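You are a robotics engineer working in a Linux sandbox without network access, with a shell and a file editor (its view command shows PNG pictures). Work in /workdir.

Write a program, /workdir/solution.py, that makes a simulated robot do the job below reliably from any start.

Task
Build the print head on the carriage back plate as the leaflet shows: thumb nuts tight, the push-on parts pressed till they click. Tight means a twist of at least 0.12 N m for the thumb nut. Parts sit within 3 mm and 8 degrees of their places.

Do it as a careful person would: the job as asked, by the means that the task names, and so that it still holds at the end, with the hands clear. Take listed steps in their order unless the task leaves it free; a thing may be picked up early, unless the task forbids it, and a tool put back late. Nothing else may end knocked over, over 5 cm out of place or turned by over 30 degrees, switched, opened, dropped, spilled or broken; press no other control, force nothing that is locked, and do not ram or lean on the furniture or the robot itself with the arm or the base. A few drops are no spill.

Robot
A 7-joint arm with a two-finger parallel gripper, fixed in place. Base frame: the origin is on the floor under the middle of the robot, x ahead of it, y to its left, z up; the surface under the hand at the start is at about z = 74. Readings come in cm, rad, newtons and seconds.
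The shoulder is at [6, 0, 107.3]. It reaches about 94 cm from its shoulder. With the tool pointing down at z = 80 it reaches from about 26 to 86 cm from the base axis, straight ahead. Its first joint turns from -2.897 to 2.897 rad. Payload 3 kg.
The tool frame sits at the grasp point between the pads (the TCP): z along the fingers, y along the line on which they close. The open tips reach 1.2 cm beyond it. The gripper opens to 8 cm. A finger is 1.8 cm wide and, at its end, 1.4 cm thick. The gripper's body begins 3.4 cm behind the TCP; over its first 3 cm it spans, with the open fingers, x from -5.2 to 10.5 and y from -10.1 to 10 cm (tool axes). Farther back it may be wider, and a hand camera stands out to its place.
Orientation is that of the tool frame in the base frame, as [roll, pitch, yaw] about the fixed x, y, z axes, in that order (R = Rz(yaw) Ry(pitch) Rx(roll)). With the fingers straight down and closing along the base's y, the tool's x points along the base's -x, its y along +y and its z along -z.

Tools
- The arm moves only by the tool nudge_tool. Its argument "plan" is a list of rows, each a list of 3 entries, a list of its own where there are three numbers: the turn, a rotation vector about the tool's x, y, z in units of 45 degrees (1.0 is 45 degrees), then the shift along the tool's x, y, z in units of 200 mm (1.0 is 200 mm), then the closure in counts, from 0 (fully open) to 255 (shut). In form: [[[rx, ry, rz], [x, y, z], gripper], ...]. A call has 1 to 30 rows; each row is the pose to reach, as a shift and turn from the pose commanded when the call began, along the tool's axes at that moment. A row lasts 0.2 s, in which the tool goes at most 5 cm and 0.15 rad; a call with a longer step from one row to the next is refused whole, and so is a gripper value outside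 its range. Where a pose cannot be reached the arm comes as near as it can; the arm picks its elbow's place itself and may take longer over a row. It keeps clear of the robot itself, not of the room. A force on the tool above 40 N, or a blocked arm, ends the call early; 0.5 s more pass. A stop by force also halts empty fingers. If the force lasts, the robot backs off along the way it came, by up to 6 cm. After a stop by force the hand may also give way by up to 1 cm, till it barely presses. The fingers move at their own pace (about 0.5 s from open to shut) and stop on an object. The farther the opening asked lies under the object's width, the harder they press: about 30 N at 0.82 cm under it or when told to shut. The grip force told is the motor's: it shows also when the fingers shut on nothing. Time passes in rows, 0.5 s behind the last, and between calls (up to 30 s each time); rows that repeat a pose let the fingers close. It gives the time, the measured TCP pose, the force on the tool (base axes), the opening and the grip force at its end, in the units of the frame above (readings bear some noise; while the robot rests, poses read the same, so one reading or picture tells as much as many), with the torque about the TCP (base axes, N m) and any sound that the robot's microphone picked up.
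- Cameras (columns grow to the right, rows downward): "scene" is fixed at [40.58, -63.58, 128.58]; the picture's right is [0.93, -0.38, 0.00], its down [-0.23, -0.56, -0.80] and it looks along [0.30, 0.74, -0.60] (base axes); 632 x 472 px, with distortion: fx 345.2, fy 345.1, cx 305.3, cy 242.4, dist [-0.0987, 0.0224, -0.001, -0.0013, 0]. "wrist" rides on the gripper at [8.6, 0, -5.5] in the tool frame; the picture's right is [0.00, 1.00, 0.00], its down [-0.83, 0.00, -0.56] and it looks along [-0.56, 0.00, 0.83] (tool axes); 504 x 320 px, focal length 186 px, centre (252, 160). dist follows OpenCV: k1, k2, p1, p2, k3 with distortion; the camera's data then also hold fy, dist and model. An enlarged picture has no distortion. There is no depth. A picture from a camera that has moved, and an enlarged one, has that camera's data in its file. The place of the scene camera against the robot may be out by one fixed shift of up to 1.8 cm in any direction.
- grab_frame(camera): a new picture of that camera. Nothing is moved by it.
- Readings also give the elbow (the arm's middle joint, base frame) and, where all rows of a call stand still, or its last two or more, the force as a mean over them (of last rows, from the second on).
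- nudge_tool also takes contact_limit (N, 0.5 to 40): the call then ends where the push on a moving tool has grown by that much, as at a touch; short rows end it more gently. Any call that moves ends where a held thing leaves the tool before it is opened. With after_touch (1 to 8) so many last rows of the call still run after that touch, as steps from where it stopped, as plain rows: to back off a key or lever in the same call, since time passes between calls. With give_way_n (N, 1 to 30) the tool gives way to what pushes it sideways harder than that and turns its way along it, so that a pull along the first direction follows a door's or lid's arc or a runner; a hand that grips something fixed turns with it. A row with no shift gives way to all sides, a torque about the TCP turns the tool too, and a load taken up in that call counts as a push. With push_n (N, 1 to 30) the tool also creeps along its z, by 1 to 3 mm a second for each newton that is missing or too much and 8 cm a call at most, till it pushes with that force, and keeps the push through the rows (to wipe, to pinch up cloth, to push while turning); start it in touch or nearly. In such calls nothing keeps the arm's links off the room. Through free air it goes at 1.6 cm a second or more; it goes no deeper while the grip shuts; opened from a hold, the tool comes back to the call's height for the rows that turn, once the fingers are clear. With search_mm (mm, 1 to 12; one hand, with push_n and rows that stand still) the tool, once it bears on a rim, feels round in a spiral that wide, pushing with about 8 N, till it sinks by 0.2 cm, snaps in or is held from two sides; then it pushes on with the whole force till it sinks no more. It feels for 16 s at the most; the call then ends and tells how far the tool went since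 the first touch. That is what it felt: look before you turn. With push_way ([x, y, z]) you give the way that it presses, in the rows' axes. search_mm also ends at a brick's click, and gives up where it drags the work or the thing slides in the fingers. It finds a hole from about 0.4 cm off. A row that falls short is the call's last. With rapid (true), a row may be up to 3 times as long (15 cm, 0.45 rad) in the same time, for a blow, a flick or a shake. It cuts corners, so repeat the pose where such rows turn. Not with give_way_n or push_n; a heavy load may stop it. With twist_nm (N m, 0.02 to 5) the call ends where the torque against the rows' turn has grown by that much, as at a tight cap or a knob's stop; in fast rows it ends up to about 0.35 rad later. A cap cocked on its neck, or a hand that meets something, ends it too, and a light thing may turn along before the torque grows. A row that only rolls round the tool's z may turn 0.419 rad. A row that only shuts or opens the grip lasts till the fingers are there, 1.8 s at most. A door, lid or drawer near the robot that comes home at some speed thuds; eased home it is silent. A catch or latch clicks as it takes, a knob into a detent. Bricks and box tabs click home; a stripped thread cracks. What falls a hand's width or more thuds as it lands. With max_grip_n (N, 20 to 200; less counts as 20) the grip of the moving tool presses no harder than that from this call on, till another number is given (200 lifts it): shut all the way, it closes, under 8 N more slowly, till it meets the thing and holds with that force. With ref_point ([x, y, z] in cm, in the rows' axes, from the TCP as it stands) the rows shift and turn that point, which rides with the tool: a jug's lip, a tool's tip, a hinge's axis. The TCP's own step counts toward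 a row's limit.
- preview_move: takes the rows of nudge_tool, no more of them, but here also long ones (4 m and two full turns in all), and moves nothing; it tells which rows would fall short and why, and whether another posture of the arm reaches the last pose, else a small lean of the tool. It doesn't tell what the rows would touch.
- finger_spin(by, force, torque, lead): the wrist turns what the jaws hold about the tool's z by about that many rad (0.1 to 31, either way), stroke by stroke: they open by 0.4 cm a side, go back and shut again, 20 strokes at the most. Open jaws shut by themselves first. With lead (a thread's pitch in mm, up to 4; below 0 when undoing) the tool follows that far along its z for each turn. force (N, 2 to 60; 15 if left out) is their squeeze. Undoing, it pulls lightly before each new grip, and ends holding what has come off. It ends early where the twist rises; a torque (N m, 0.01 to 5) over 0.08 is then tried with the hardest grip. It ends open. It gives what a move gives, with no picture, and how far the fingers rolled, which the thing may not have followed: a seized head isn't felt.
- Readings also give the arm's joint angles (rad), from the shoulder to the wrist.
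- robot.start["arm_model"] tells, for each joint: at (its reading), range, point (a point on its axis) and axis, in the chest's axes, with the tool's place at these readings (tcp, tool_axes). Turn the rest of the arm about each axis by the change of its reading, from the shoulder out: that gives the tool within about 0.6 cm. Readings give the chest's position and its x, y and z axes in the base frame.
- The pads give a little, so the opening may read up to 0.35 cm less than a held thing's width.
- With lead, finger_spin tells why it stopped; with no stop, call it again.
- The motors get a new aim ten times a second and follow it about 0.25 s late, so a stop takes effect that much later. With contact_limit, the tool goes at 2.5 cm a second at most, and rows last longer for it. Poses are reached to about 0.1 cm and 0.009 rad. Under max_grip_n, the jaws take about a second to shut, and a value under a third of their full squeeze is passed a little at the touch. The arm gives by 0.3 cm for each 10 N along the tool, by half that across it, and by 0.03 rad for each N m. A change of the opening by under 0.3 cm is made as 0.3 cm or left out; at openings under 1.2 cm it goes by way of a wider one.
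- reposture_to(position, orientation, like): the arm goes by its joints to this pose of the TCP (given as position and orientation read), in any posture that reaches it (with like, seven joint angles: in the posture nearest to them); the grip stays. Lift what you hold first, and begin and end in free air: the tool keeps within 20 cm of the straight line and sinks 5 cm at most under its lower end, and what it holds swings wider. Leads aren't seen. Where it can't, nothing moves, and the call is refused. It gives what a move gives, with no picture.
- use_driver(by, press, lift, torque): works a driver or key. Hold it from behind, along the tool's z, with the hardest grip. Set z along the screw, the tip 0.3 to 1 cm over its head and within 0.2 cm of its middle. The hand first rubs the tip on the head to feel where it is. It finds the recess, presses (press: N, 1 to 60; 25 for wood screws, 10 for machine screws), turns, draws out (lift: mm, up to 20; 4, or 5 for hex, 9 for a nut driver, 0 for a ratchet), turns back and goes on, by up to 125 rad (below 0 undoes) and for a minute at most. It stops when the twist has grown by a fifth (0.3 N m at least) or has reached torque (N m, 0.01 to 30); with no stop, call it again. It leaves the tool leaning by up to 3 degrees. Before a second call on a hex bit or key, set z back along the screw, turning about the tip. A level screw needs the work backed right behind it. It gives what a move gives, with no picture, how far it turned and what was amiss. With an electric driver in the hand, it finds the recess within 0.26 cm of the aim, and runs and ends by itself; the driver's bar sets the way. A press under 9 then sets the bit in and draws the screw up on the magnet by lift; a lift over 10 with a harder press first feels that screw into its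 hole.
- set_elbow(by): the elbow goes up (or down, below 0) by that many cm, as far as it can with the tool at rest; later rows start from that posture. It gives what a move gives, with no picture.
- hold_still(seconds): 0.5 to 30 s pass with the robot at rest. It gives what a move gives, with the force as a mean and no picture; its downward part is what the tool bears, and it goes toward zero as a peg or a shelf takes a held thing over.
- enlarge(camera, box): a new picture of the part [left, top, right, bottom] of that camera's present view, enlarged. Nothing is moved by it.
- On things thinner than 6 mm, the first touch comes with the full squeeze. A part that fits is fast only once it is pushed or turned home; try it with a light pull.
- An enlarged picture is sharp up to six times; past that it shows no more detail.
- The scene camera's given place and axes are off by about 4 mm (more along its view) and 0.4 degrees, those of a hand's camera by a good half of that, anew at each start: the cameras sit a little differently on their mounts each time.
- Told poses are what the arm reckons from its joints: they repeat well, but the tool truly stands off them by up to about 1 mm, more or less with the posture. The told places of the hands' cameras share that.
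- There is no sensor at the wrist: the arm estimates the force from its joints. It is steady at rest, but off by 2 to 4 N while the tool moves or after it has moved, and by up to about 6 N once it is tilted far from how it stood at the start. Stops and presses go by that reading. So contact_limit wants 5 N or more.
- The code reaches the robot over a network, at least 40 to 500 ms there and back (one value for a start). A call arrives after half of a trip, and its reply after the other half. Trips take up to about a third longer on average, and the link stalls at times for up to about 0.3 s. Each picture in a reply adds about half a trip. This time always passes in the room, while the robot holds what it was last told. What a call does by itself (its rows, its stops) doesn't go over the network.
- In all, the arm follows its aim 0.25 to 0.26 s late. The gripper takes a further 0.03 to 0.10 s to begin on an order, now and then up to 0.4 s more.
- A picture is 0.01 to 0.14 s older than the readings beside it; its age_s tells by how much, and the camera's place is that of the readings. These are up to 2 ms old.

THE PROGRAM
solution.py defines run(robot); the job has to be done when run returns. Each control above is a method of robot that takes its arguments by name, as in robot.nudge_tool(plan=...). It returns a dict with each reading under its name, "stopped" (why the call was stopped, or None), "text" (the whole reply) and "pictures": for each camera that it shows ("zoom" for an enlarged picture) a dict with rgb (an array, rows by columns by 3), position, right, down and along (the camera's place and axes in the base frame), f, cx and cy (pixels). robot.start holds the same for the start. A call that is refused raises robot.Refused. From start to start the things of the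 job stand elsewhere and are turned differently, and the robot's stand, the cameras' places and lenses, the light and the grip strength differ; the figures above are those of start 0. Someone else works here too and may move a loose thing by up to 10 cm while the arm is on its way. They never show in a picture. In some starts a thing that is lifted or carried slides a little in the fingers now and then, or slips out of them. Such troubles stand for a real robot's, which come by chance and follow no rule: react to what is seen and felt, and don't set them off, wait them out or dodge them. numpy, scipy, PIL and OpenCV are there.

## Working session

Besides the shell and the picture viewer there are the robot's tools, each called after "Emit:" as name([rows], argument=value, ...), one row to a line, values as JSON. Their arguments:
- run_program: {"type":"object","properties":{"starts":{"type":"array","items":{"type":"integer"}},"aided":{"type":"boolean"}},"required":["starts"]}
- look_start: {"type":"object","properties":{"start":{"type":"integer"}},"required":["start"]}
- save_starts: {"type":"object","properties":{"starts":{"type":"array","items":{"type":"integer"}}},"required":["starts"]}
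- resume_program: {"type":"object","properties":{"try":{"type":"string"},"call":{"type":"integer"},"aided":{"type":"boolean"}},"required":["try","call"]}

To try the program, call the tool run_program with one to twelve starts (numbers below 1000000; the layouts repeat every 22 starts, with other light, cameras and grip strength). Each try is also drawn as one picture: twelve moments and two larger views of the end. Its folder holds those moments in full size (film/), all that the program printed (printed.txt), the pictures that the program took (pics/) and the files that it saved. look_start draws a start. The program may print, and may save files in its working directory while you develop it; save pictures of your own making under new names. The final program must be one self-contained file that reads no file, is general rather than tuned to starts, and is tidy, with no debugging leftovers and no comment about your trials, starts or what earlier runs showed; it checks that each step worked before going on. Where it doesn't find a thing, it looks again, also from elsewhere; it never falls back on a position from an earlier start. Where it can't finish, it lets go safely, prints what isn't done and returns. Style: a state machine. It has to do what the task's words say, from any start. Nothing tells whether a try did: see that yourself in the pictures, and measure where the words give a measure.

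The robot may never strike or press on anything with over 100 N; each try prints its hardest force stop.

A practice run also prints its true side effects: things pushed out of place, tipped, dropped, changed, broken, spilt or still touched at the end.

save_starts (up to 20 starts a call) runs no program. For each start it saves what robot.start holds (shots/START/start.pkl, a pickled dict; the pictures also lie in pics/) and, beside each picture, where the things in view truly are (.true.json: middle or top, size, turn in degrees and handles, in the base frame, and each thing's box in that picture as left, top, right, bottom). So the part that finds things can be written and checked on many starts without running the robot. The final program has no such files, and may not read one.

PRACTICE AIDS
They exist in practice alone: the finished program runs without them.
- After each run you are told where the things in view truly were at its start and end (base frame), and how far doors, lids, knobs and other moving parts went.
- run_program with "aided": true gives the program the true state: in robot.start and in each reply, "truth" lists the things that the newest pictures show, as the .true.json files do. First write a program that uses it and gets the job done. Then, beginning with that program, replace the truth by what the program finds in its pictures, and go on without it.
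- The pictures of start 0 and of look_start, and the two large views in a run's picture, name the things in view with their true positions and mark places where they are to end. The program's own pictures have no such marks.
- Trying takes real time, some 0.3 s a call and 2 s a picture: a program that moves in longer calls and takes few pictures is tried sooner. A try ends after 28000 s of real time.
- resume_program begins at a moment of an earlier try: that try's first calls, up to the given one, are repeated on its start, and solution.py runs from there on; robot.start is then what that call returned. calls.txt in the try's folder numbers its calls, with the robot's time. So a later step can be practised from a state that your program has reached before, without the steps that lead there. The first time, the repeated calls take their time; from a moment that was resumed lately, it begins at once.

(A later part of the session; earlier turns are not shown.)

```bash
        note("approach", thing.kind.name, thing.middle, "seat" if plan.to_seat else "right" if plan.turn_up else "shift", plan.grasp.heading, plan.grasp.lean, plan.grasp.room)
        if not self.travel(shift(z=HOVER) @ plan.grasp.tool, plan.grasp.opening):
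            return self.back_off
        picture = self.picture_of(thing, 0.8)
        angles = (0, -0.08, 0.08) if thing.kind.period or not thing.upright else (0,)
        frames = [nudged(thing.frame, np.array([0, 0, 0, 0, 0, angle])) for angle in angles]
        fit = search(picture, thing.kind.shape, frames, 0.8, 0.08, (0.5, 0.5, 0.04, 0.005, 0.005, 0.2))
        note("close look", fit.share, twist_between(thing.frame, fit.frame), pictures=[(picture, [Thing(thing.kind, fit.frame)])])
        if fit.share < 0.45:
            self.bench.loose.remove(thing)
            return self.look_round(thing.middle, thing.kind)
        turned = twist_between(thing.frame, fit.frame)[5]
        thing.frame = fit.frame
        plan.grasp = grasp_of(thing, plan.grasp.grip, plan.grasp.heading + turned, plan.grasp.lean)
        return self.take

    def take(self):
        arm, plan = self.arm, self.plan
        if not arm.move(shift(z=HOVER - 1) @ plan.grasp.tool) or arm.descend(np.linspace(0, HOVER - 1, 7)[1:], 12):
            return self.back_off
        arm.grip(0)
        note("gripped", arm.opening, arm.reply["grasp_force"], twist_between(plan.grasp.tool, arm.tool))
        if abs(arm.opening - plan.grasp.grip.width + 0.12) > 0.35:
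            arm.grip(plan.grasp.opening)
            return self.back_off
        self.hold = inverse(arm.tool) @ plan.thing.frame
        self.hold[1, 3] = plan.hold[1, 3]
        self.bench.loose.remove(plan.thing)
        self.early = [thing for thing in self.early if thing is not plan.thing]
        self.misses = 0
        return self.carry if plan.to_seat else self.set_down

    def back_off(self):
        """The empty hand met something or missed its part: it rises, and the place is looked at anew."""
        note("back off", extra(self.arm.reply))
        self.arm.rise(HOVER)
        self.scan(self.plan.thing.middle * (1, 1, 0) + Z * TABLE)
        self.early = self.early[1:]
        return self.choose

    def lost(self):
        """The part has left the fingers."""
        place, self.hold = self.arm.tool[:3, 3], None
        note("LOST", self.plan.thing.kind.name, place, self.arm.reply["text"])
        self.arm.rise(HOVER)
        return self.look_round(place, self.plan.thing.kind)

    def set_down(self):
        """Puts the held part on a free spot, from where it can be taken in a better way."""
        arm, plan, kind = self.arm, self.plan, self.plan.thing.kind
        seat = self.bench.seat_of(next(step for step in self.steps if step.kind is kind))
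        tool = setting_down(plan, self.hold, seat, self.bench)
        if tool is None:
            return self.give_up(f"there is no room for the {kind.name}")
        arrived = self.travel(shift(z=1.8) @ tool)
        if not self.holding:
            return self.lost
        if not arrived:
            return self.give_up("the arm was blocked")
        self.look_at_held()
        gap = apply(arm.aim @ self.hold, kind.shape.corners)[:, 2].min() - TABLE
        touched = arm.descend([*np.linspace(0, gap - 0.3, 5)[1:], *(gap + np.arange(-0.2, 0.25, 0.1))], 6)
        note("set down", tool[:3, 3], touched, gap, arm.tool[2, 3] - tool[2, 3], arm.reply["ft_force"], (arm.tool @ self.hold)[2, :3])
        arm.grip(plan.grasp.opening)
        plan.thing.frame = settled(kind, arm.tool @ self.hold)
        self.bench.add(plan.thing)
        self.hold = None
        arm.rise(HOVER)
        return self.choose

    # ---- states: fitting a part ----

    def tool_on_seat(self):
        return self.bench.seat_of(self.step) @ turn(Z, self.angle) @ inverse(self.hold)

    @property
    def height(self):
        """How far the held part is above its seat."""
        return self.arm.tool[2, 3] - self.goal[2, 3]

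    def carry(self):
        step = self.step
        seating = best_seating(step.kind, self.bench.seat_of(step), self.hold, self.plan.grasp.grip.width, Room(self.bench))
        if seating is None:
            return self.set_down
        self.angle = seating[1]
        arrived = self.travel(shift(z=step.entry + LOOK_GAP) @ self.tool_on_seat())
        if not self.holding:
            return self.lost
        return self.align if arrived else self.set_down

    def align(self):
        """Finds the held part and the pins in one picture, and brings the one just over the other."""
        arm, step = self.arm, self.step
        pins = [(*pin, step.seat[2] + step.entry - depth) for pin in step.pins for depth in (0, 1)]
        picture = self.look_at_held(apply(self.bench.back.frame, pins))
        if picture is None or self.hold[2, 2] > -0.985 or self.hold[2, 3] > self.plan.hold[2, 3] + 0.4:
            return self.set_down
        rise = self.find_base(picture, step.base)
        self.goal = shift(z=rise) @ self.tool_on_seat()
        arm.move(shift(z=step.entry + OVER_PINS) @ self.goal)
        note("over", twist_between(shift(z=step.entry + OVER_PINS) @ self.goal, arm.tool))
        return self.insert if self.holding else self.lost

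    def insert(self):
        """Lowers the part onto its pins, and feels for them if it bears on their tips."""
        arm, step = self.arm, self.step
        whole = step.entry + OVER_PINS
        drops = np.concatenate([np.arange(0.1, 0.9, 0.1), np.arange(0.9, whole - 0.3, 0.35), np.arange(whole - 0.3, whole + 0.3, 0.1)])
        arm.descend(np.unique(drops.round(2)), 8)
        note("insert", self.height, "of", step.entry, twist_between(self.goal, arm.tool), arm.reply["ft_force"], extra(arm.reply))
        if self.holding and self.height > step.entry - 0.22:
            arm.press(10, search_mm=2.5)
            note("search", self.height, twist_between(self.goal, arm.tool), arm.reply["ft_force"], extra(arm.reply))
        if not self.holding:
            return self.lost
        if self.height > step.entry - 0.22 or norm((arm.tool - self.goal)[:2, 3]) > 0.45:
            return self.lift_off
        if step.kind is NUT:
            return self.screw
        if step.push_opening is not None or self.height > 0.2:
            return self.press
        return self.release

    def lift_off(self):
        """The part did not go onto its pins: it is lifted for a new look, and in the end taken anew."""
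        self.misses += 1
        self.arm.rise(self.step.entry + LOOK_GAP - self.height)
        if not self.holding:
            return self.lost
        return self.align if self.misses < 3 else self.set_down

    def press(self):
        arm, step = self.arm, self.step
        self.clicked = arm.clicked
        for force in (12, 18, 24):
            if not self.clicked and (step.push_opening is not None or self.height > 0.2):
                arm.press(force)
                self.clicked = arm.clicked
                note("press", force, self.height, twist_between(self.goal, arm.tool), arm.reply["ft_force"], extra(arm.reply))
        if step.push_opening is None:
            return self.release if self.height < 0.3 else self.lift_off
        return self.release if self.clicked else self.push

    def push(self):
        """Lets go of the part and presses on its top with the fingertips."""
        arm, step = self.arm, self.step
        arm.grip(self.plan.grasp.grip.width + 0.5)
        self.hold = None
        seat = self.bench.seat_of(step)
        top = apply(seat, (0, 0, step.kind.painted[:, 2].max()))
        tool = tool_pose(top + Z * 1.2, polar(top)[1] + ROLL_MIDDLE + wrist_roll(arm.tool))
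        arm.rise(tool[2, 3] + step.entry + 0.3 - arm.aim[2, 3])
        arm.move(shift(z=step.entry + 0.3) @ tool, step.push_opening)
        arm.descend(np.arange(0.15, step.entry + 0.5, 0.15), 8)
        note("push touch", twist_between(tool, arm.tool), extra(arm.reply))
        for force in (20, 30):
            if not arm.clicked:
                arm.press(force)
                note("push", force, twist_between(tool, arm.tool), arm.reply["ft_force"], extra(arm.reply))
        self.clicked = arm.clicked
        arm.rise(step.entry + 1.5)
        return self.verify

    def screw(self):
        """Starts the nut on its thread, and turns it stroke by stroke till it resists twice running."""
        arm, step = self.arm, self.step
        seat = self.bench.seat_of(step)
        axis = apply(arm.tool @ self.hold, (0, 0, 0))
        axis[:2] = (axis[:2] + seat[:2, 3]) / 2
        pin = min(CLAMP_PINS + DUCT_PINS, key=lambda pin: math.dist(pin, step.seat[:2]))
        to_pin = yaw_of(seat) + math.atan2(pin[1] - step.seat[1], pin[0] - step.seat[0])
        middle = polar(axis)[1] + ROLL_MIDDLE
        clear = [roll for roll in np.arange(-STROKE_LIMIT, STROKE_LIMIT + 0.01, 0.05) if abs(wrap(middle + roll - to_pin, math.pi)) < 1.0]
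        first, last = max(clear), min(clear)

        def at(roll, tips):
            return tool_pose(np.append(axis[:2], seat[2, 3] + tips + 1.2), middle + roll)

        def rolls(start, end):
            return np.linspace(start, end, math.ceil(abs(end - start) / 0.41) + 1)[1:]

        roll = wrist_roll(arm.aim)
        end = max([last] + [other for other in clear if other < roll - 1.5])
        turns = np.linspace(0, end - roll, math.ceil(abs(end - roll) / 0.14) + 1)[1:]
        arm.follow([pose(axis, Z * angle) @ shift(*-axis) @ arm.aim for angle in turns])
        turned, stops = roll - end, 0
        self.hold = None
        note("started", turned, first, last, arm.opening, arm.reply["ft_force"], extra(arm.reply))
        while stops < 2 and turned * PITCH / FULL_TURN < 1.7 * THREAD and not SKIP_NUTS:
            left = THREAD - turned * PITCH / FULL_TURN
            tips = NUT.grips[0].point[2] + max(left, 0)
            roll = wrist_roll(arm.aim)
            lift = path(arm.aim, at(roll, 1.5))
            back = [arm.aim, *lift, *(at(other, 1.5) for other in rolls(roll, first))]
            arm.follow(back, [STROKE_OPENING] * len(back))
            stroke = [at(other, tips) for other in (first, first, first, *rolls(first, last))]
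            arm.follow(stroke, [STROKE_OPENING] * 2 + [0] * (len(stroke) - 2), twist_nm=0.32 if left > 0.05 else TIGHT)
            rolled = first - wrist_roll(arm.tool)
            turned += rolled
            stops = stops + 1 if arm.stopped and (stops == 0 or rolled < 2) else int(arm.stopped)
            note("stroke", turned, stops, arm.opening, arm.reply["ft_force"], arm.reply["wrist_torque"], extra(arm.reply))
            if abs(arm.opening - 1.9) > 0.3:
                break
        self.clicked = stops >= 2
        arm.grip(2.3)
        arm.rise(step.entry + 2.5)
        return self.verify

    def release(self):
        self.arm.grip(self.plan.grasp.grip.width + 0.5)
        self.hold = None
        self.arm.rise(self.step.entry + 2.5)
        return self.verify

    def verify(self):
        """Looks whether the part is on its seat."""
        step, bench = self.step, self.bench
        thing = Thing(step.kind, bench.seat_of(step))
        picture = self.picture_of(thing, 0.8)
        fit = search(picture, step.kind.shape, [thing.frame], 0.3, 0.05, ON_SEAT)
        note("CHECK", step.kind.name, fit.share, twist_between(thing.frame, fit.frame), pictures=[(picture, [Thing(step.kind, fit.frame)])])
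        step.thing = thing
        bench.mounted.append(thing)
        if step.kind is PLATE:
            bench.follow(thing, fit.frame)
        following = self.steps[(self.steps.index(step) + 1) % len(self.steps)]
        return self.measure_head if following.kind in (PLATE, HOT_END) else self.choose

    def measure_head(self):
        """Finds how the print head lies in its holder, from above its middle."""
        kind = PLATE if self.step.kind is NUT else BACK
        frame = self.bench.back.frame
        if self.travel(tool_pose(apply(frame, (0, 2.5, 11)), yaw_of(frame) + math.pi / 2), FULL_OPENING):
            self.find_base(self.eye.on(apply(frame, [(*stud, z) for stud in STUDS for z in (2, 5)]), 1.5), kind)
        return self.choose

    # ---- states: the end ----

    def give_up(self, reason):
        print("gave up:", reason, extra(self.arm.reply))
        return None

    def finish(self):
        self.arm.rise(10, FULL_OPENING)
        return None


def run(robot):
    Job(robot).run()
E
cat > dev/m_note.py <<'E'
import pickle as _pk, time as _tm, traceback as _tb, os as _os
SKIP_NUTS=False
RESUME=None
_N=[0]; _T0=_tm.time(); _JOB=[None]; _CALLS=[0]
def _fmt(v):
    if isinstance(v,(float,np.floating)): return f'{v:.2f}'
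    if isinstance(v,(np.ndarray,list,tuple)):
        try: return '['+' '.join((f'{x:.3f}' if len(v)==6 and i>2 else f'{x:.2f}').replace('0.','.') if abs(x)<1 else f'{x:.2f}' for i,x in enumerate(np.ravel(v)))+']'
        except Exception: return str(v)
    return str(v)
def extra(r):
    std={'stopped','text','time_s','position','orientation','ft_force','wrist_torque','gripper_width','grasp_force','joint angles','elbow','chest position','chest axes','pictures','truth','joints allow a turn about the tool\'s z of','mean force'}
    d={k:v for k,v in r.items() if k not in std and not k.startswith('stopped')}
    return (str(d) if d else '')+' '+(str(r['stopped']).replace('stopped in ','').replace('the force on the tool changed by as much as was asked','touch').split('; the commanded')[0][:90] if r['stopped'] else '')
_LOG=open('log.txt','w')
def note(*a,pictures=()):
    tag=''
    for p,things in pictures:
        im=cv2.resize((255*(p.rgb[...,::-1]/255.)**0.8).astype('uint8'),None,fx=1,fy=1); keep=p.blockers
        for t in things:
            T=inverse(p.camera)@t.frame
            pts,px,n=p.visible_edges(t.kind.shape,T)
            if not len(pts): continue
            off,w=p.nearest_edges(px,n,2)
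            for q,o,ww in zip(px,off,w): cv2.circle(im,tuple(int(round(v*16)) for v in q),10,(0,255,0) if (ww>0 and abs(o)<1.2) else (255,0,255),-1,cv2.LINE_AA,4)
        im=np.ascontiguousarray(im[::-1,::-1]); cv2.putText(im,f'{_N[0]} {a[0]}',(4,16),0,.5,(255,255,255)); cv2.imwrite(f'n{_N[0]:03d}.jpg',im)
        _dump(dict(rgb=p.rgb,f=p.focal,cx=p.centre[0]+.5,cy=p.centre[1]+.5,tool=p.tool,camera=p.camera,things=[(t.kind.name,t.frame) for t in things],opening=_JOB[0].arm.opening,blockers=[(_names().get(id(s)),f) for s,f in keep]),f'n{_N[0]:03d}.pkl')
        tag+=f' #{_N[0]}'; _N[0]+=1
    _LOG.write(f"{_JOB[0].arm.reply['time_s']:.0f} "+' '.join(_fmt(v) for v in a)+tag+'\n'); _LOG.flush()
def _objects():
    o={}
    for k in (*KINDS,HOLDER,BACK):
        o['K'+k.name]=k; o['S'+k.name]=k.shape
        for i,g in enumerate(k.grips): o[f'G{i}{k.name}']=g
    return o
def _names(): return {id(v):k for k,v in _objects().items()}
def _dump(obj,path):
    names=_names()
    class P(_pk.Pickler):
        def persistent_id(s,o): return 'robot' if isinstance(o,_Spy) else names.get(id(o))
    with open(path,'wb') as f: P(f).dump(obj)
def _load(path,robot=None):
    objs={**_objects(),'robot':robot}
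    class U(_pk.Unpickler):
        def persistent_load(s,k): return objs[k]
        def find_class(s,m,n): return globals()[n] if n in('Job','Arm','Eye','Bench','Thing','Step','Plan','Grasp','Picture','Shape','Grip') else super().find_class(m,n)
    return U(open(path,'rb')).load()
def _plain(o):
    if isinstance(o,(Job,Arm,Eye,Bench,Thing,Step,Plan,Grasp)): return o
def checkpoint(job):
    import io,zlib,copyreg
    grid=job.bench.grid; job.bench.grid=None; names=_names()
    class P(_pk.Pickler):
        def persistent_id(s,o): return 'robot' if isinstance(o,_Spy) else ('C'+o.__name__ if o in _CLASSES else None) if isinstance(o,type) else names.get(id(o))
    b=io.BytesIO(); P(b).dump(job); job.bench.grid=grid
    open(f'state{_CALLS[0]}.z','wb').write(zlib.compress(b.getvalue(),1)); _LOG.write(f'-- call {_CALLS[0]} real {_tm.time()-_T0:.0f}\n')
_CLASSES=(Job,Arm,Eye,Bench,Thing,Step,Plan,Grasp)
def restore(path,robot=None):
    import io,zlib
    objs={**_objects(),'robot':robot,**{'C'+c.__name__:c for c in _CLASSES}}
    class U(_pk.Unpickler):
        def persistent_load(s,k): return objs[k]
    job=U(io.BytesIO(zlib.decompress(open(path,'rb').read()))).load()
    job.bench.grid=Bench(job.bench.holder.frame).grid
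    return job
class _Spy:
    def __init__(s,r): s._r=r; s.start=r.start; s.Refused=r.Refused; s.f=open('replies.txt','w')
    def __getattr__(s,name):
        def call(**k):
            _CALLS[0]+=1; r=getattr(s._r,name)(**k)
            if name not in('enlarge','grab_frame'): s.f.write(f"#{_CALLS[0]} {name} { {a:(b if a!='plan' else len(b)) for a,b in k.items()} }\n{r['text']}\n"); s.f.flush()
            for line in r['text'].split('\n'):
                if any(w in line for w in('sound','heard','thud','crack','left the')): _LOG.write(f"{r['time_s']:.0f} ! {line}\n")
            return r
        return call
def run(robot):
    spy=_Spy(robot)
    if RESUME:
        _CALLS[0]=RESUME[1]; j=restore(f'/workdir/runs/{RESUME[0]}/state{RESUME[1]}.z',spy)
        for k,v in vars(Job.__new__(Job)).items(): j.__dict__.setdefault(k,v)
        for s,n in zip(j.steps,leaflet()): s.seat,s.pins,s.entry,s.push_opening=n.seat,n.pins,n.entry,n.push_opening
    else: j=Job(spy)
    _JOB[0]=j
    try: j.run(j.choose) if RESUME else j.run()
    except Exception: print(_tb.format_exc()[-900:])
    finally:
        if j.bench: 
            cv2.imwrite('map.png',cv2.applyColorMap((np.sqrt(j.bench.heights()/30)*255).astype('u1'),cv2.COLORMAP_TURBO)[::-1])
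        print('done',sum(s.thing is not None for s in j.steps),'real',round(_tm.time()-_T0),'cpu',round(_tm.process_time()))
E
cat > dev/build.py <<'E'
import sys,glob
# build.py [letters] [dev main files] [NAME=value ...]
letters=sys.argv[1] if len(sys.argv)>1 else 'abcdefghijklmnop'
s=''.join(open(f).read() for f in sorted(glob.glob('/workdir/src/*.py')) if f.split('/')[-1][0] in letters)
for m in sys.argv[2:]: s+='\n\n'+(m if '=' in m else open(m).read())
compile(s,'solution.py','exec')
open('/workdir/solution.py','w').write(s); print(len(s.splitlines()),'lines')
E
python3 dev/build.py abcdefgh dev/m_note.py SKIP_NUTS=True && python3 -m pyflakes solution.py 2>/dev/null | head; df -h /workdir | tail -1; du -sh runs
```

```text
1919 lines
/dev/vda        252G  1.8G   80G   3% /
313M	runs
```

```bash
cd /workdir; ls; wc -l src/*.py dev/*.py; cat src/h_job.py
```

```text
dev
pics
runs
shots
solution.py
src
start0
    76 src/a_geom.py
   123 src/b_shape.py
   313 src/c_parts.py
   177 src/d_fit.py
   148 src/e_find.py
   181 src/f_arm.py
   313 src/g_plan.py
   494 src/h_job.py
    85 dev/base.py
     7 dev/build.py
    28 dev/m_collect.py
    89 dev/m_note.py
    41 dev/m_screw.py
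    16 dev/mont.py
    19 dev/t_bundle.py
    34 dev/t_cal.py
    20 dev/t_cal0.py
    11 dev/t_cal2.py
    28 dev/t_det.py
   139 dev/t_dims.py
    21 dev/t_dims2.py
    12 dev/t_fin.py
    35 dev/t_fin2.py
     9 dev/t_jig.py
    27 dev/t_leaf.py
    14 dev/t_map.py
    15 dev/t_nut.py
    21 dev/t_ortho.py
    23 dev/tools.py
  2519 total


# ----------------------------------------------------------------------------------------------
# The job, as a state machine: each state is a method that returns the next state
# ----------------------------------------------------------------------------------------------

SURVEY_HEIGHT = 25.0
SURVEY_SPOTS = [(x, y) for row, y in enumerate((-20, -2, 16)) for x in (-23, 0, 23)[:: 1 - 2 * (row % 2)]]
OUTER_SPOTS = [(42, 12), (42, -10), (30, -34), (10, -34), (-10, -34), (-30, -34), (-42, -10), (-42, 12)]
LOOK_GAP = 2.3
OVER_PINS = 0.35
MOST_TRIES = 14

# How far a fit may stray from what is expected: the shift along x, y and z and the turn about them
IN_HOLDER = (0.12, 0.12, 0.03, 0.001, 0.001, 0.008)
IN_FINGERS = (0.3, 0.08, 0.2, 0.005, 0.05, 0.01)
ON_SEAT = (0.06, 0.06, 0.3, 0.02, 0.02, 0.03)

PITCH = 0.08
THREAD = 0.48  # how far a nut has to be screwed down
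STROKE_LIMIT = 2.55
STROKE_OPENING = 2.6
TIGHT = 0.22  # N m


class Job:
    def __init__(self, robot):
        self.arm = Arm(robot)
        self.eye = Eye(robot, self.arm)
        self.steps = leaflet()
        self.bench = None
        self.step = None
        self.plan = None
        self.hold = None  # the pose of the held part in the tool's frame
        self.angle = 0.0  # by how much that part is to be turned on its seat
        self.goal = None  # the pose of the tool once that part is home
        self.misses = 0
        self.hints = []  # (kind, place) of patches that may be parts
        self.places = None  # where a missing part is still to be looked for
        self.early = []  # parts to be moved into the open before the print head is in the way

    def run(self, state=None):
        state = state or self.find_jig
        while state is not None:
            state = state()

    # ---- moving and looking ----

    def travel(self, target, opening=None):
        """Rises, passes over everything and sinks to the target; tells whether it arrived."""
        arm = self.arm
        load = None if self.hold is None else apply(self.hold, self.plan.thing.kind.shape.points)
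        height = Room(self.bench).travel_height(arm.aim, target, max(arm.opening, opening or 0), load)
        up, over = (shift(z=max(height - end[2, 3], 0)) @ end for end in (arm.aim, target))
        return (
            (up[2, 3] < arm.aim[2, 3] + 0.1 or arm.move(up))
            and arm.move(over, opening)
            and (over[2, 3] < target[2, 3] + 0.01 or arm.move(target))
        )

    @property
    def holding(self):
        return self.arm.opening > 0.5

    def block(self, picture, thing):
        """Tells the picture what may hide the thing in it."""
        back = inverse(picture.camera)
        near = [other for other in self.bench.things if norm(other.middle - thing.middle) < other.kind.radius + thing.kind.radius + 4]
        picture.blockers = [(other.kind.shape, back @ other.frame) for other in near if other is not thing]
        picture.blockers.append((finger_shape(self.arm.opening), back @ picture.tool))
        if self.hold is not None and thing is not self.plan.thing:
            picture.blockers.append((self.plan.thing.kind.shape, back @ picture.tool @ self.hold))

    def picture_of(self, thing, margin, also=np.zeros((0, 3))):
        picture = self.eye.on(np.vstack([thing.corners, also]), margin)
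        self.block(picture, thing)
        return picture

    def view(self, spot, heading=None):
        """Goes to where the camera looks down on the spot, and takes a picture."""
        room = Room(self.bench)
        azimuth = polar(spot)[1]
        for lean in np.radians((0, 7, 14, 21, 28)):
            for way in (azimuth,) if heading is None else (heading, azimuth):
                tool = tool_pose((0, 0, 0), way, lean)
                ahead = SURVEY_HEIGHT * math.tan(0.27 + lean) * np.array([math.cos(way), math.sin(way), 0])
                tool[:3, 3] = spot - ahead + Z * SURVEY_HEIGHT - (tool @ self.eye.mount)[:3, 3]
                if in_reach(tool) and room.for_hand(tool, FULL_OPENING) > 1 and self.travel(tool, FULL_OPENING):
                    return self.eye.enlarged((252, 88), 1.8)
        return None

    def scan(self, spot, heading=None, kinds=KINDS, any_way=False):
        """Looks at the bench round the spot and brings the list of loose parts up to date."""
        bench = self.bench
        picture = self.view(spot, heading)
        if picture is None:
            return None
        for thing in list(bench.loose):
            if picture.inside(picture.project(thing.corners), 4).all():
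                self.block(picture, thing)
                fit = fit_pose([picture], thing.kind.shape, thing.frame, LYING, (4, 3, 2, 2))
                if fit.share < 0.45 and fit.counts[0] > 30:
                    note("gone", thing.kind.name, thing.middle, fit.share)
                    bench.loose.remove(thing)
        picture.blockers = []
        found, hints = detect(picture, bench.things, kinds, any_way)
        note("scan", spot, [(t.kind.name, t.middle.round(1).tolist(), round(t.share, 2)) for t in found], [(k.name, p.round().tolist()) for k, p in hints], pictures=[(picture, found)])
        for thing in found:
            bench.add(thing)
        self.hints += hints
        bench.record(picture)
        return picture

    def find_base(self, picture, kind):
        """Finds a mounted part in the picture, moves the print head along with it and gives the part's pose."""
        base = next(thing for thing in self.bench.mounted if thing.kind is kind)
        self.block(picture, base)
        fit = search(picture, kind.shape, [base.frame], 0.24, 0.04, IN_HOLDER)
        note("base", kind.name, fit.share, fit.counts, twist_between(base.frame, fit.frame), pictures=[(picture, [Thing(kind, fit.frame)])])
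        if fit.share > 0.45:
            self.bench.follow(base, fit.frame)
        return fit.frame[2, 3] - base.frame[2, 3] if fit.share > 0.45 else 0.0

    def look_at_held(self, points=np.zeros((0, 3))):
        """Finds how the part sits in the fingers; gives the picture, which also shows the points, if that worked."""
        thing = self.plan.thing
        thing.frame = self.arm.tool @ self.hold
        back = inverse(self.eye.mount)
        for margin, reach, angles in ((0.5, 0.4, (0,)), (1.2, 1.0, np.arange(-0.7, 0.75, 0.1))):
            picture = self.picture_of(thing, margin, points)
            offsets = lattice(0.06, (reach, 0, reach))
            starts = []
            for hold in (turn(Y, angle) @ self.hold for angle in angles):
                scores = picture.match(thing.kind.shape, back @ hold, offsets @ back[:3, :3].T, 0.05)
                scores -= 0.05 * np.linalg.norm(offsets, axis=1)
                starts.append((scores.max(), shift(*offsets[scores.argmax()]) @ hold))
            start = max(starts, key=lambda start: start[0])[1]
            fit = fit_edges([(picture, thing.kind.shape)], lambda state: [back @ nudged(start, state)], IN_FINGERS, reaches=(8, 6, 4, 3, 2, 2))
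            hold = nudged(start, fit.state)
            note("held", fit.share, twist_between(self.hold, hold), fit.spread[[0, 2, 4]], pictures=[(picture, [Thing(thing.kind, picture.tool @ hold)])])
            if fit.share > 0.55:
                self.hold = hold
                return picture
        return None

    # ---- states: getting to know the bench ----

    def find_jig(self):
        """Calibrates the camera, and looks for the back plate from where the hand is and then all round."""
        arm, eye = self.arm, self.eye
        arm.grip(FULL_OPENING)
        calibrated = eye.calibrate()
        start = polar(arm.tool[:3, 3])[1]
        azimuths = sorted(np.arange(-1.8, 2.5, 0.6), key=lambda azimuth: abs(azimuth - start - 0.1))
        for azimuth in (None, *azimuths):
            if azimuth is not None:
                arm.move(tool_pose(from_polar(48, azimuth, TABLE + 26), azimuth))
                calibrated = calibrated or eye.calibrate()
            for guess in jig_guesses(eye.wide()) if calibrated else ():
                picture = eye.on(apply(guess, JIG_SHAPE.corners), 2)
                halves = [[guess @ turn(Z, half + angle) @ shift(y=-0.5) for angle in (-0.05, 0, 0.05)] for half in (0, math.pi)]
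                fits = [search(picture, JIG_SHAPE, frames, 1.5, 0.25, (1, 1, 0.3, 0.002, 0.002, 0.2)) for frames in halves]
                fit = max(fits, key=lambda fit: fit.share)
                note("jig guess", [fit.share for fit in fits], fit.frame[:3, 3], yaw_of(fit.frame))
                if fit.share > 0.6:
                    self.bench = Bench(fit.frame)
                    return self.measure_jig
        return self.give_up("the back plate was not found")

    def measure_jig(self):
        """Finds the studs exactly, from close by and from three sides."""
        holder = self.bench.holder
        pictures = []
        for angle in (-1.3, 0.2, 1.7):
            if self.travel(tool_pose(holder.frame[:3, 3] + Z * 11, polar(holder.middle)[1] + angle)):
                pictures.append(self.eye.on(apply(holder.frame, JIG_SHAPE.corners), 0.4))
        fit = self.eye.refine(pictures, JIG_SHAPE, holder.frame)
        note("jig", fit.frame[:3, 3], yaw_of(fit.frame), fit.shares, fit.state[:6], fit.state[6:], self.eye.mount[:3, 3], self.arm.reply["grasp_force"])
        if fit.share <= 0.6:
            return self.give_up("the back plate could not be made out")
        self.bench = Bench(pose(fit.frame[:3, 3], Z * yaw_of(fit.frame)))
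        return self.survey

    def survey(self):
        bench = self.bench
        frame = bench.holder.frame
        pictures = [self.scan(apply(frame, (*spot, 0)), yaw_of(frame) + math.pi / 2) for spot in SURVEY_SPOTS]
        for picture in filter(None, pictures):
            bench.record(picture)
        self.early = hemmed_in(bench, self.steps)
        note("survey", len(bench.loose), sorted(t.kind.name for t in bench.loose), "early", [t.kind.name for t in self.early])
        return self.choose

    def look_again(self):
        """Looks for the part that is missing, first where it is likeliest to be."""
        kind, frame = self.step.kind, self.bench.holder.frame
        if self.places is None:
            self.places = [place * (1, 1, 0) + Z * TABLE for hinted, place in self.hints if hinted is kind][-4:]
            self.places += [apply(frame, (*spot, 0)) for spot in SURVEY_SPOTS + OUTER_SPOTS]
        if not self.places:
            return self.give_up(f"no {kind.name} was found")
        spot = self.places.pop(0)
        self.scan(spot, polar(spot)[1] + 0.6, [kind], any_way=True)
        return self.choose

    def look_round(self, place, kind):
        """Looks for a part that has left its place, till one of its kind turns up."""
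        known = list(self.bench.loose)
        middle = place * (1, 1, 0) + Z * TABLE
        outward = unit(np.append(place[:2] - SHOULDER[:2], 0))
        for offset, any_way in ((0, False), (-9, False), (9, False), (0, True)):
            self.scan(middle + offset * outward, kinds=[kind] if any_way else KINDS, any_way=any_way)
            if any(thing.kind is kind and thing not in known for thing in self.bench.loose):
                break
        return self.choose

    # ---- states: taking a part ----

    def choose(self):
        """Picks the next step of the leaflet, a part for it and the way to take that part."""
        bench = self.bench
        checkpoint(self)
        self.step = step = next((step for step in self.steps if step.thing is None), None)
        if step is None:
            return self.finish
        self.early = [thing for thing in self.early if thing in bench.loose]
        while self.early:
            self.plan = plan_for(self.early[:1], None, bench)
            if self.plan:
                return self.approach
            self.early.pop(0)
        things = [thing for thing in bench.loose if thing.kind is step.kind]
        if not things:
            return self.look_again
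        self.places = None
        step.tries += 1
        if step.tries > MOST_TRIES:
            return self.give_up(f"the {step.kind.name} could not be fitted")
        self.plan = plan_for(things, bench.seat_of(step), bench)
        return self.approach if self.plan else self.give_up(f"the hand does not get at the {step.kind.name}")

    def approach(self):
        """Hovers over the part and finds it exactly."""
        plan, thing = self.plan, self.plan.thing
        note("approach", thing.kind.name, thing.middle, "seat" if plan.to_seat else "right" if plan.turn_up else "shift", plan.grasp.heading, plan.grasp.lean, plan.grasp.room)
        if not self.travel(shift(z=HOVER) @ plan.grasp.tool, plan.grasp.opening):
            return self.back_off
        picture = self.picture_of(thing, 0.8)
        angles = (0, -0.08, 0.08) if thing.kind.period or not thing.upright else (0,)
        frames = [nudged(thing.frame, np.array([0, 0, 0, 0, 0, angle])) for angle in angles]
        fit = search(picture, thing.kind.shape, frames, 0.8, 0.08, (0.5, 0.5, 0.04, 0.005, 0.005, 0.2))
        note("close look", fit.share, twist_between(thing.frame, fit.frame), pictures=[(picture, [Thing(thing.kind, fit.frame)])])
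        if fit.share < 0.45:
            self.bench.loose.remove(thing)
            return self.look_round(thing.middle, thing.kind)
        turned = twist_between(thing.frame, fit.frame)[5]
        thing.frame = fit.frame
        plan.grasp = grasp_of(thing, plan.grasp.grip, plan.grasp.heading + turned, plan.grasp.lean)
        return self.take

    def take(self):
        arm, plan = self.arm, self.plan
        if not arm.move(shift(z=HOVER - 1) @ plan.grasp.tool) or arm.descend(np.linspace(0, HOVER - 1, 7)[1:], 12):
            return self.back_off
        arm.grip(0)
        note("gripped", arm.opening, arm.reply["grasp_force"], twist_between(plan.grasp.tool, arm.tool))
        if abs(arm.opening - plan.grasp.grip.width + 0.12) > 0.35:
            arm.grip(plan.grasp.opening)
            return self.back_off
        self.hold = inverse(arm.tool) @ plan.thing.frame
        self.hold[1, 3] = plan.hold[1, 3]
        self.bench.loose.remove(plan.thing)
        self.early = [thing for thing in self.early if thing is not plan.thing]
        self.misses = 0
        return self.carry if plan.to_seat else self.set_down

    def back_off(self):
        """The empty hand met something or missed its part: it rises, and the place is looked at anew."""
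        note("back off", extra(self.arm.reply))
        self.arm.rise(HOVER)
        self.scan(self.plan.thing.middle * (1, 1, 0) + Z * TABLE)
        self.early = self.early[1:]
        return self.choose

    def lost(self):
        """The part has left the fingers."""
        place, self.hold = self.arm.tool[:3, 3], None
        note("LOST", self.plan.thing.kind.name, place, self.arm.reply["text"])
        self.arm.rise(HOVER)
        return self.look_round(place, self.plan.thing.kind)

    def set_down(self):
        """Puts the held part on a free spot, from where it can be taken in a better way."""
        arm, plan, kind = self.arm, self.plan, self.plan.thing.kind
        seat = self.bench.seat_of(next(step for step in self.steps if step.kind is kind))
        tool = setting_down(plan, self.hold, seat, self.bench)
        if tool is None:
            return self.give_up(f"there is no room for the {kind.name}")
        arrived = self.travel(shift(z=1.8) @ tool)
        if not self.holding:
            return self.lost
        if not arrived:
            return self.give_up("the arm was blocked")
        self.look_at_held()
        gap = apply(arm.aim @ self.hold, kind.shape.corners)[:, 2].min() - TABLE
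        touched = arm.descend([*np.linspace(0, gap - 0.3, 5)[1:], *(gap + np.arange(-0.2, 0.25, 0.1))], 6)
        note("set down", tool[:3, 3], touched, gap, arm.tool[2, 3] - tool[2, 3], arm.reply["ft_force"], (arm.tool @ self.hold)[2, :3])
        arm.grip(plan.grasp.opening)
        plan.thing.frame = settled(kind, arm.tool @ self.hold)
        self.bench.add(plan.thing)
        self.hold = None
        arm.rise(HOVER)
        return self.choose

    # ---- states: fitting a part ----

    def tool_on_seat(self):
        return self.bench.seat_of(self.step) @ turn(Z, self.angle) @ inverse(self.hold)

    @property
    def height(self):
        """How far the held part is above its seat."""
        return self.arm.tool[2, 3] - self.goal[2, 3]

    def carry(self):
        step = self.step
        seating = best_seating(step.kind, self.bench.seat_of(step), self.hold, self.plan.grasp.grip.width, Room(self.bench))
        if seating is None:
            return self.set_down
        self.angle = seating[1]
        arrived = self.travel(shift(z=step.entry + LOOK_GAP) @ self.tool_on_seat())
        if not self.holding:
            return self.lost
        return self.align if arrived else self.set_down

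    def align(self):
        """Finds the held part and the pins in one picture, and brings the one just over the other."""
        arm, step = self.arm, self.step
        pins = [(*pin, step.seat[2] + step.entry - depth) for pin in step.pins for depth in (0, 1)]
        picture = self.look_at_held(apply(self.bench.back.frame, pins))
        if picture is None or self.hold[2, 2] > -0.985 or self.hold[2, 3] > self.plan.hold[2, 3] + 0.4:
            return self.set_down
        rise = self.find_base(picture, step.base)
        self.goal = shift(z=rise) @ self.tool_on_seat()
        arm.move(shift(z=step.entry + OVER_PINS) @ self.goal)
        note("over", twist_between(shift(z=step.entry + OVER_PINS) @ self.goal, arm.tool))
        return self.insert if self.holding else self.lost

    def insert(self):
        """Lowers the part onto its pins, and feels for them if it bears on their tips."""
        arm, step = self.arm, self.step
        whole = step.entry + OVER_PINS
        drops = np.concatenate([np.arange(0.1, 0.9, 0.1), np.arange(0.9, whole - 0.3, 0.35), np.arange(whole - 0.3, whole + 0.3, 0.1)])
        arm.descend(np.unique(drops.round(2)), 8)
        note("insert", self.height, "of", step.entry, twist_between(self.goal, arm.tool), arm.reply["ft_force"], extra(arm.reply))
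        if self.holding and self.height > step.entry - 0.22:
            arm.press(10, search_mm=2.5)
            note("search", self.height, twist_between(self.goal, arm.tool), arm.reply["ft_force"], extra(arm.reply))
        if not self.holding:
            return self.lost
        if self.height > step.entry - 0.22 or norm((arm.tool - self.goal)[:2, 3]) > 0.45:
            return self.lift_off
        if step.kind is NUT:
            return self.screw
        if step.push_opening is not None or self.height > 0.2:
            return self.press
        return self.release

    def lift_off(self):
        """The part did not go onto its pins: it is lifted for a new look, and in the end taken anew."""
        self.misses += 1
        self.arm.rise(self.step.entry + LOOK_GAP - self.height)
        if not self.holding:
            return self.lost
        return self.align if self.misses < 3 else self.set_down

    def press(self):
        arm, step = self.arm, self.step
        self.clicked = arm.clicked
        for force in (12, 18, 24):
            if not self.clicked and (step.push_opening is not None or self.height > 0.2):
                arm.press(force)
                self.clicked = arm.clicked
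                note("press", force, self.height, twist_between(self.goal, arm.tool), arm.reply["ft_force"], extra(arm.reply))
        if step.push_opening is None:
            return self.release if self.height < 0.3 else self.lift_off
        return self.release if self.clicked else self.push

    def push(self):
        """Lets go of the part and presses on its top with the fingertips."""
        arm, step = self.arm, self.step
        arm.grip(self.plan.grasp.grip.width + 0.5)
        self.hold = None
        seat = self.bench.seat_of(step)
        top = apply(seat, (0, 0, step.kind.painted[:, 2].max()))
        tool = tool_pose(top + Z * 1.2, polar(top)[1] + ROLL_MIDDLE + wrist_roll(arm.tool))
        arm.rise(tool[2, 3] + step.entry + 0.3 - arm.aim[2, 3])
        arm.move(shift(z=step.entry + 0.3) @ tool, step.push_opening)
        arm.descend(np.arange(0.15, step.entry + 0.5, 0.15), 8)
        note("push touch", twist_between(tool, arm.tool), extra(arm.reply))
        for force in (20, 30):
            if not arm.clicked:
                arm.press(force)
                note("push", force, twist_between(tool, arm.tool), arm.reply["ft_force"], extra(arm.reply))
        self.clicked = arm.clicked
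        arm.rise(step.entry + 1.5)
        return self.verify

    def screw(self):
        """Starts the nut on its thread, and turns it stroke by stroke till it resists twice running."""
        arm, step = self.arm, self.step
        seat = self.bench.seat_of(step)
        axis = apply(arm.tool @ self.hold, (0, 0, 0))
        axis[:2] = (axis[:2] + seat[:2, 3]) / 2
        pin = min(CLAMP_PINS + DUCT_PINS, key=lambda pin: math.dist(pin, step.seat[:2]))
        to_pin = yaw_of(seat) + math.atan2(pin[1] - step.seat[1], pin[0] - step.seat[0])
        middle = polar(axis)[1] + ROLL_MIDDLE
        clear = [roll for roll in np.arange(-STROKE_LIMIT, STROKE_LIMIT + 0.01, 0.05) if abs(wrap(middle + roll - to_pin, math.pi)) < 1.0]
        first, last = max(clear), min(clear)

        def at(roll, tips):
            return tool_pose(np.append(axis[:2], seat[2, 3] + tips + 1.2), middle + roll)

        def rolls(start, end):
            return np.linspace(start, end, math.ceil(abs(end - start) / 0.41) + 1)[1:]

        roll = wrist_roll(arm.aim)
        end = max([last] + [other for other in clear if other < roll - 1.5])
        turns = np.linspace(0, end - roll, math.ceil(abs(end - roll) / 0.14) + 1)[1:]
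        arm.follow([pose(axis, Z * angle) @ shift(*-axis) @ arm.aim for angle in turns])
        turned, stops = roll - end, 0
        self.hold = None
        note("started", turned, first, last, arm.opening, arm.reply["ft_force"], extra(arm.reply))
        while stops < 2 and turned * PITCH / FULL_TURN < 1.7 * THREAD and not SKIP_NUTS:
            left = THREAD - turned * PITCH / FULL_TURN
            tips = NUT.grips[0].point[2] + max(left, 0)
            roll = wrist_roll(arm.aim)
            lift = path(arm.aim, at(roll, 1.5))
            back = [arm.aim, *lift, *(at(other, 1.5) for other in rolls(roll, first))]
            arm.follow(back, [STROKE_OPENING] * len(back))
            stroke = [at(other, tips) for other in (first, first, first, *rolls(first, last))]
            arm.follow(stroke, [STROKE_OPENING] * 2 + [0] * (len(stroke) - 2), twist_nm=0.32 if left > 0.05 else TIGHT)
            rolled = first - wrist_roll(arm.tool)
            turned += rolled
            stops = stops + 1 if arm.stopped and (stops == 0 or rolled < 2) else int(arm.stopped)
            note("stroke", turned, stops, arm.opening, arm.reply["ft_force"], arm.reply["wrist_torque"], extra(arm.reply))
            if abs(arm.opening - 1.9) > 0.3:
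                break
        self.clicked = stops >= 2
        arm.grip(2.3)
        arm.rise(step.entry + 2.5)
        return self.verify

    def release(self):
        self.arm.grip(self.plan.grasp.grip.width + 0.5)
        self.hold = None
        self.arm.rise(self.step.entry + 2.5)
        return self.verify

    def verify(self):
        """Looks whether the part is on its seat."""
        step, bench = self.step, self.bench
        thing = Thing(step.kind, bench.seat_of(step))
        picture = self.picture_of(thing, 0.8)
        fit = search(picture, step.kind.shape, [thing.frame], 0.3, 0.05, ON_SEAT)
        note("CHECK", step.kind.name, fit.share, twist_between(thing.frame, fit.frame), pictures=[(picture, [Thing(step.kind, fit.frame)])])
        step.thing = thing
        bench.mounted.append(thing)
        if step.kind is PLATE:
            bench.follow(thing, fit.frame)
        following = self.steps[(self.steps.index(step) + 1) % len(self.steps)]
        return self.measure_head if following.kind in (PLATE, HOT_END) else self.choose

    def measure_head(self):
        """Finds how the print head lies in its holder, from above its middle."""
        kind = PLATE if self.step.kind is NUT else BACK
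        frame = self.bench.back.frame
        if self.travel(tool_pose(apply(frame, (0, 2.5, 11)), yaw_of(frame) + math.pi / 2), FULL_OPENING):
            self.find_base(self.eye.on(apply(frame, [(*stud, z) for stud in STUDS for z in (2, 5)]), 1.5), kind)
        return self.choose

    # ---- states: the end ----

    def give_up(self, reason):
        print("gave up:", reason, extra(self.arm.reply))
        return None

    def finish(self):
        self.arm.rise(10, FULL_OPENING)
        return None


def run(robot):
    Job(robot).run()
```

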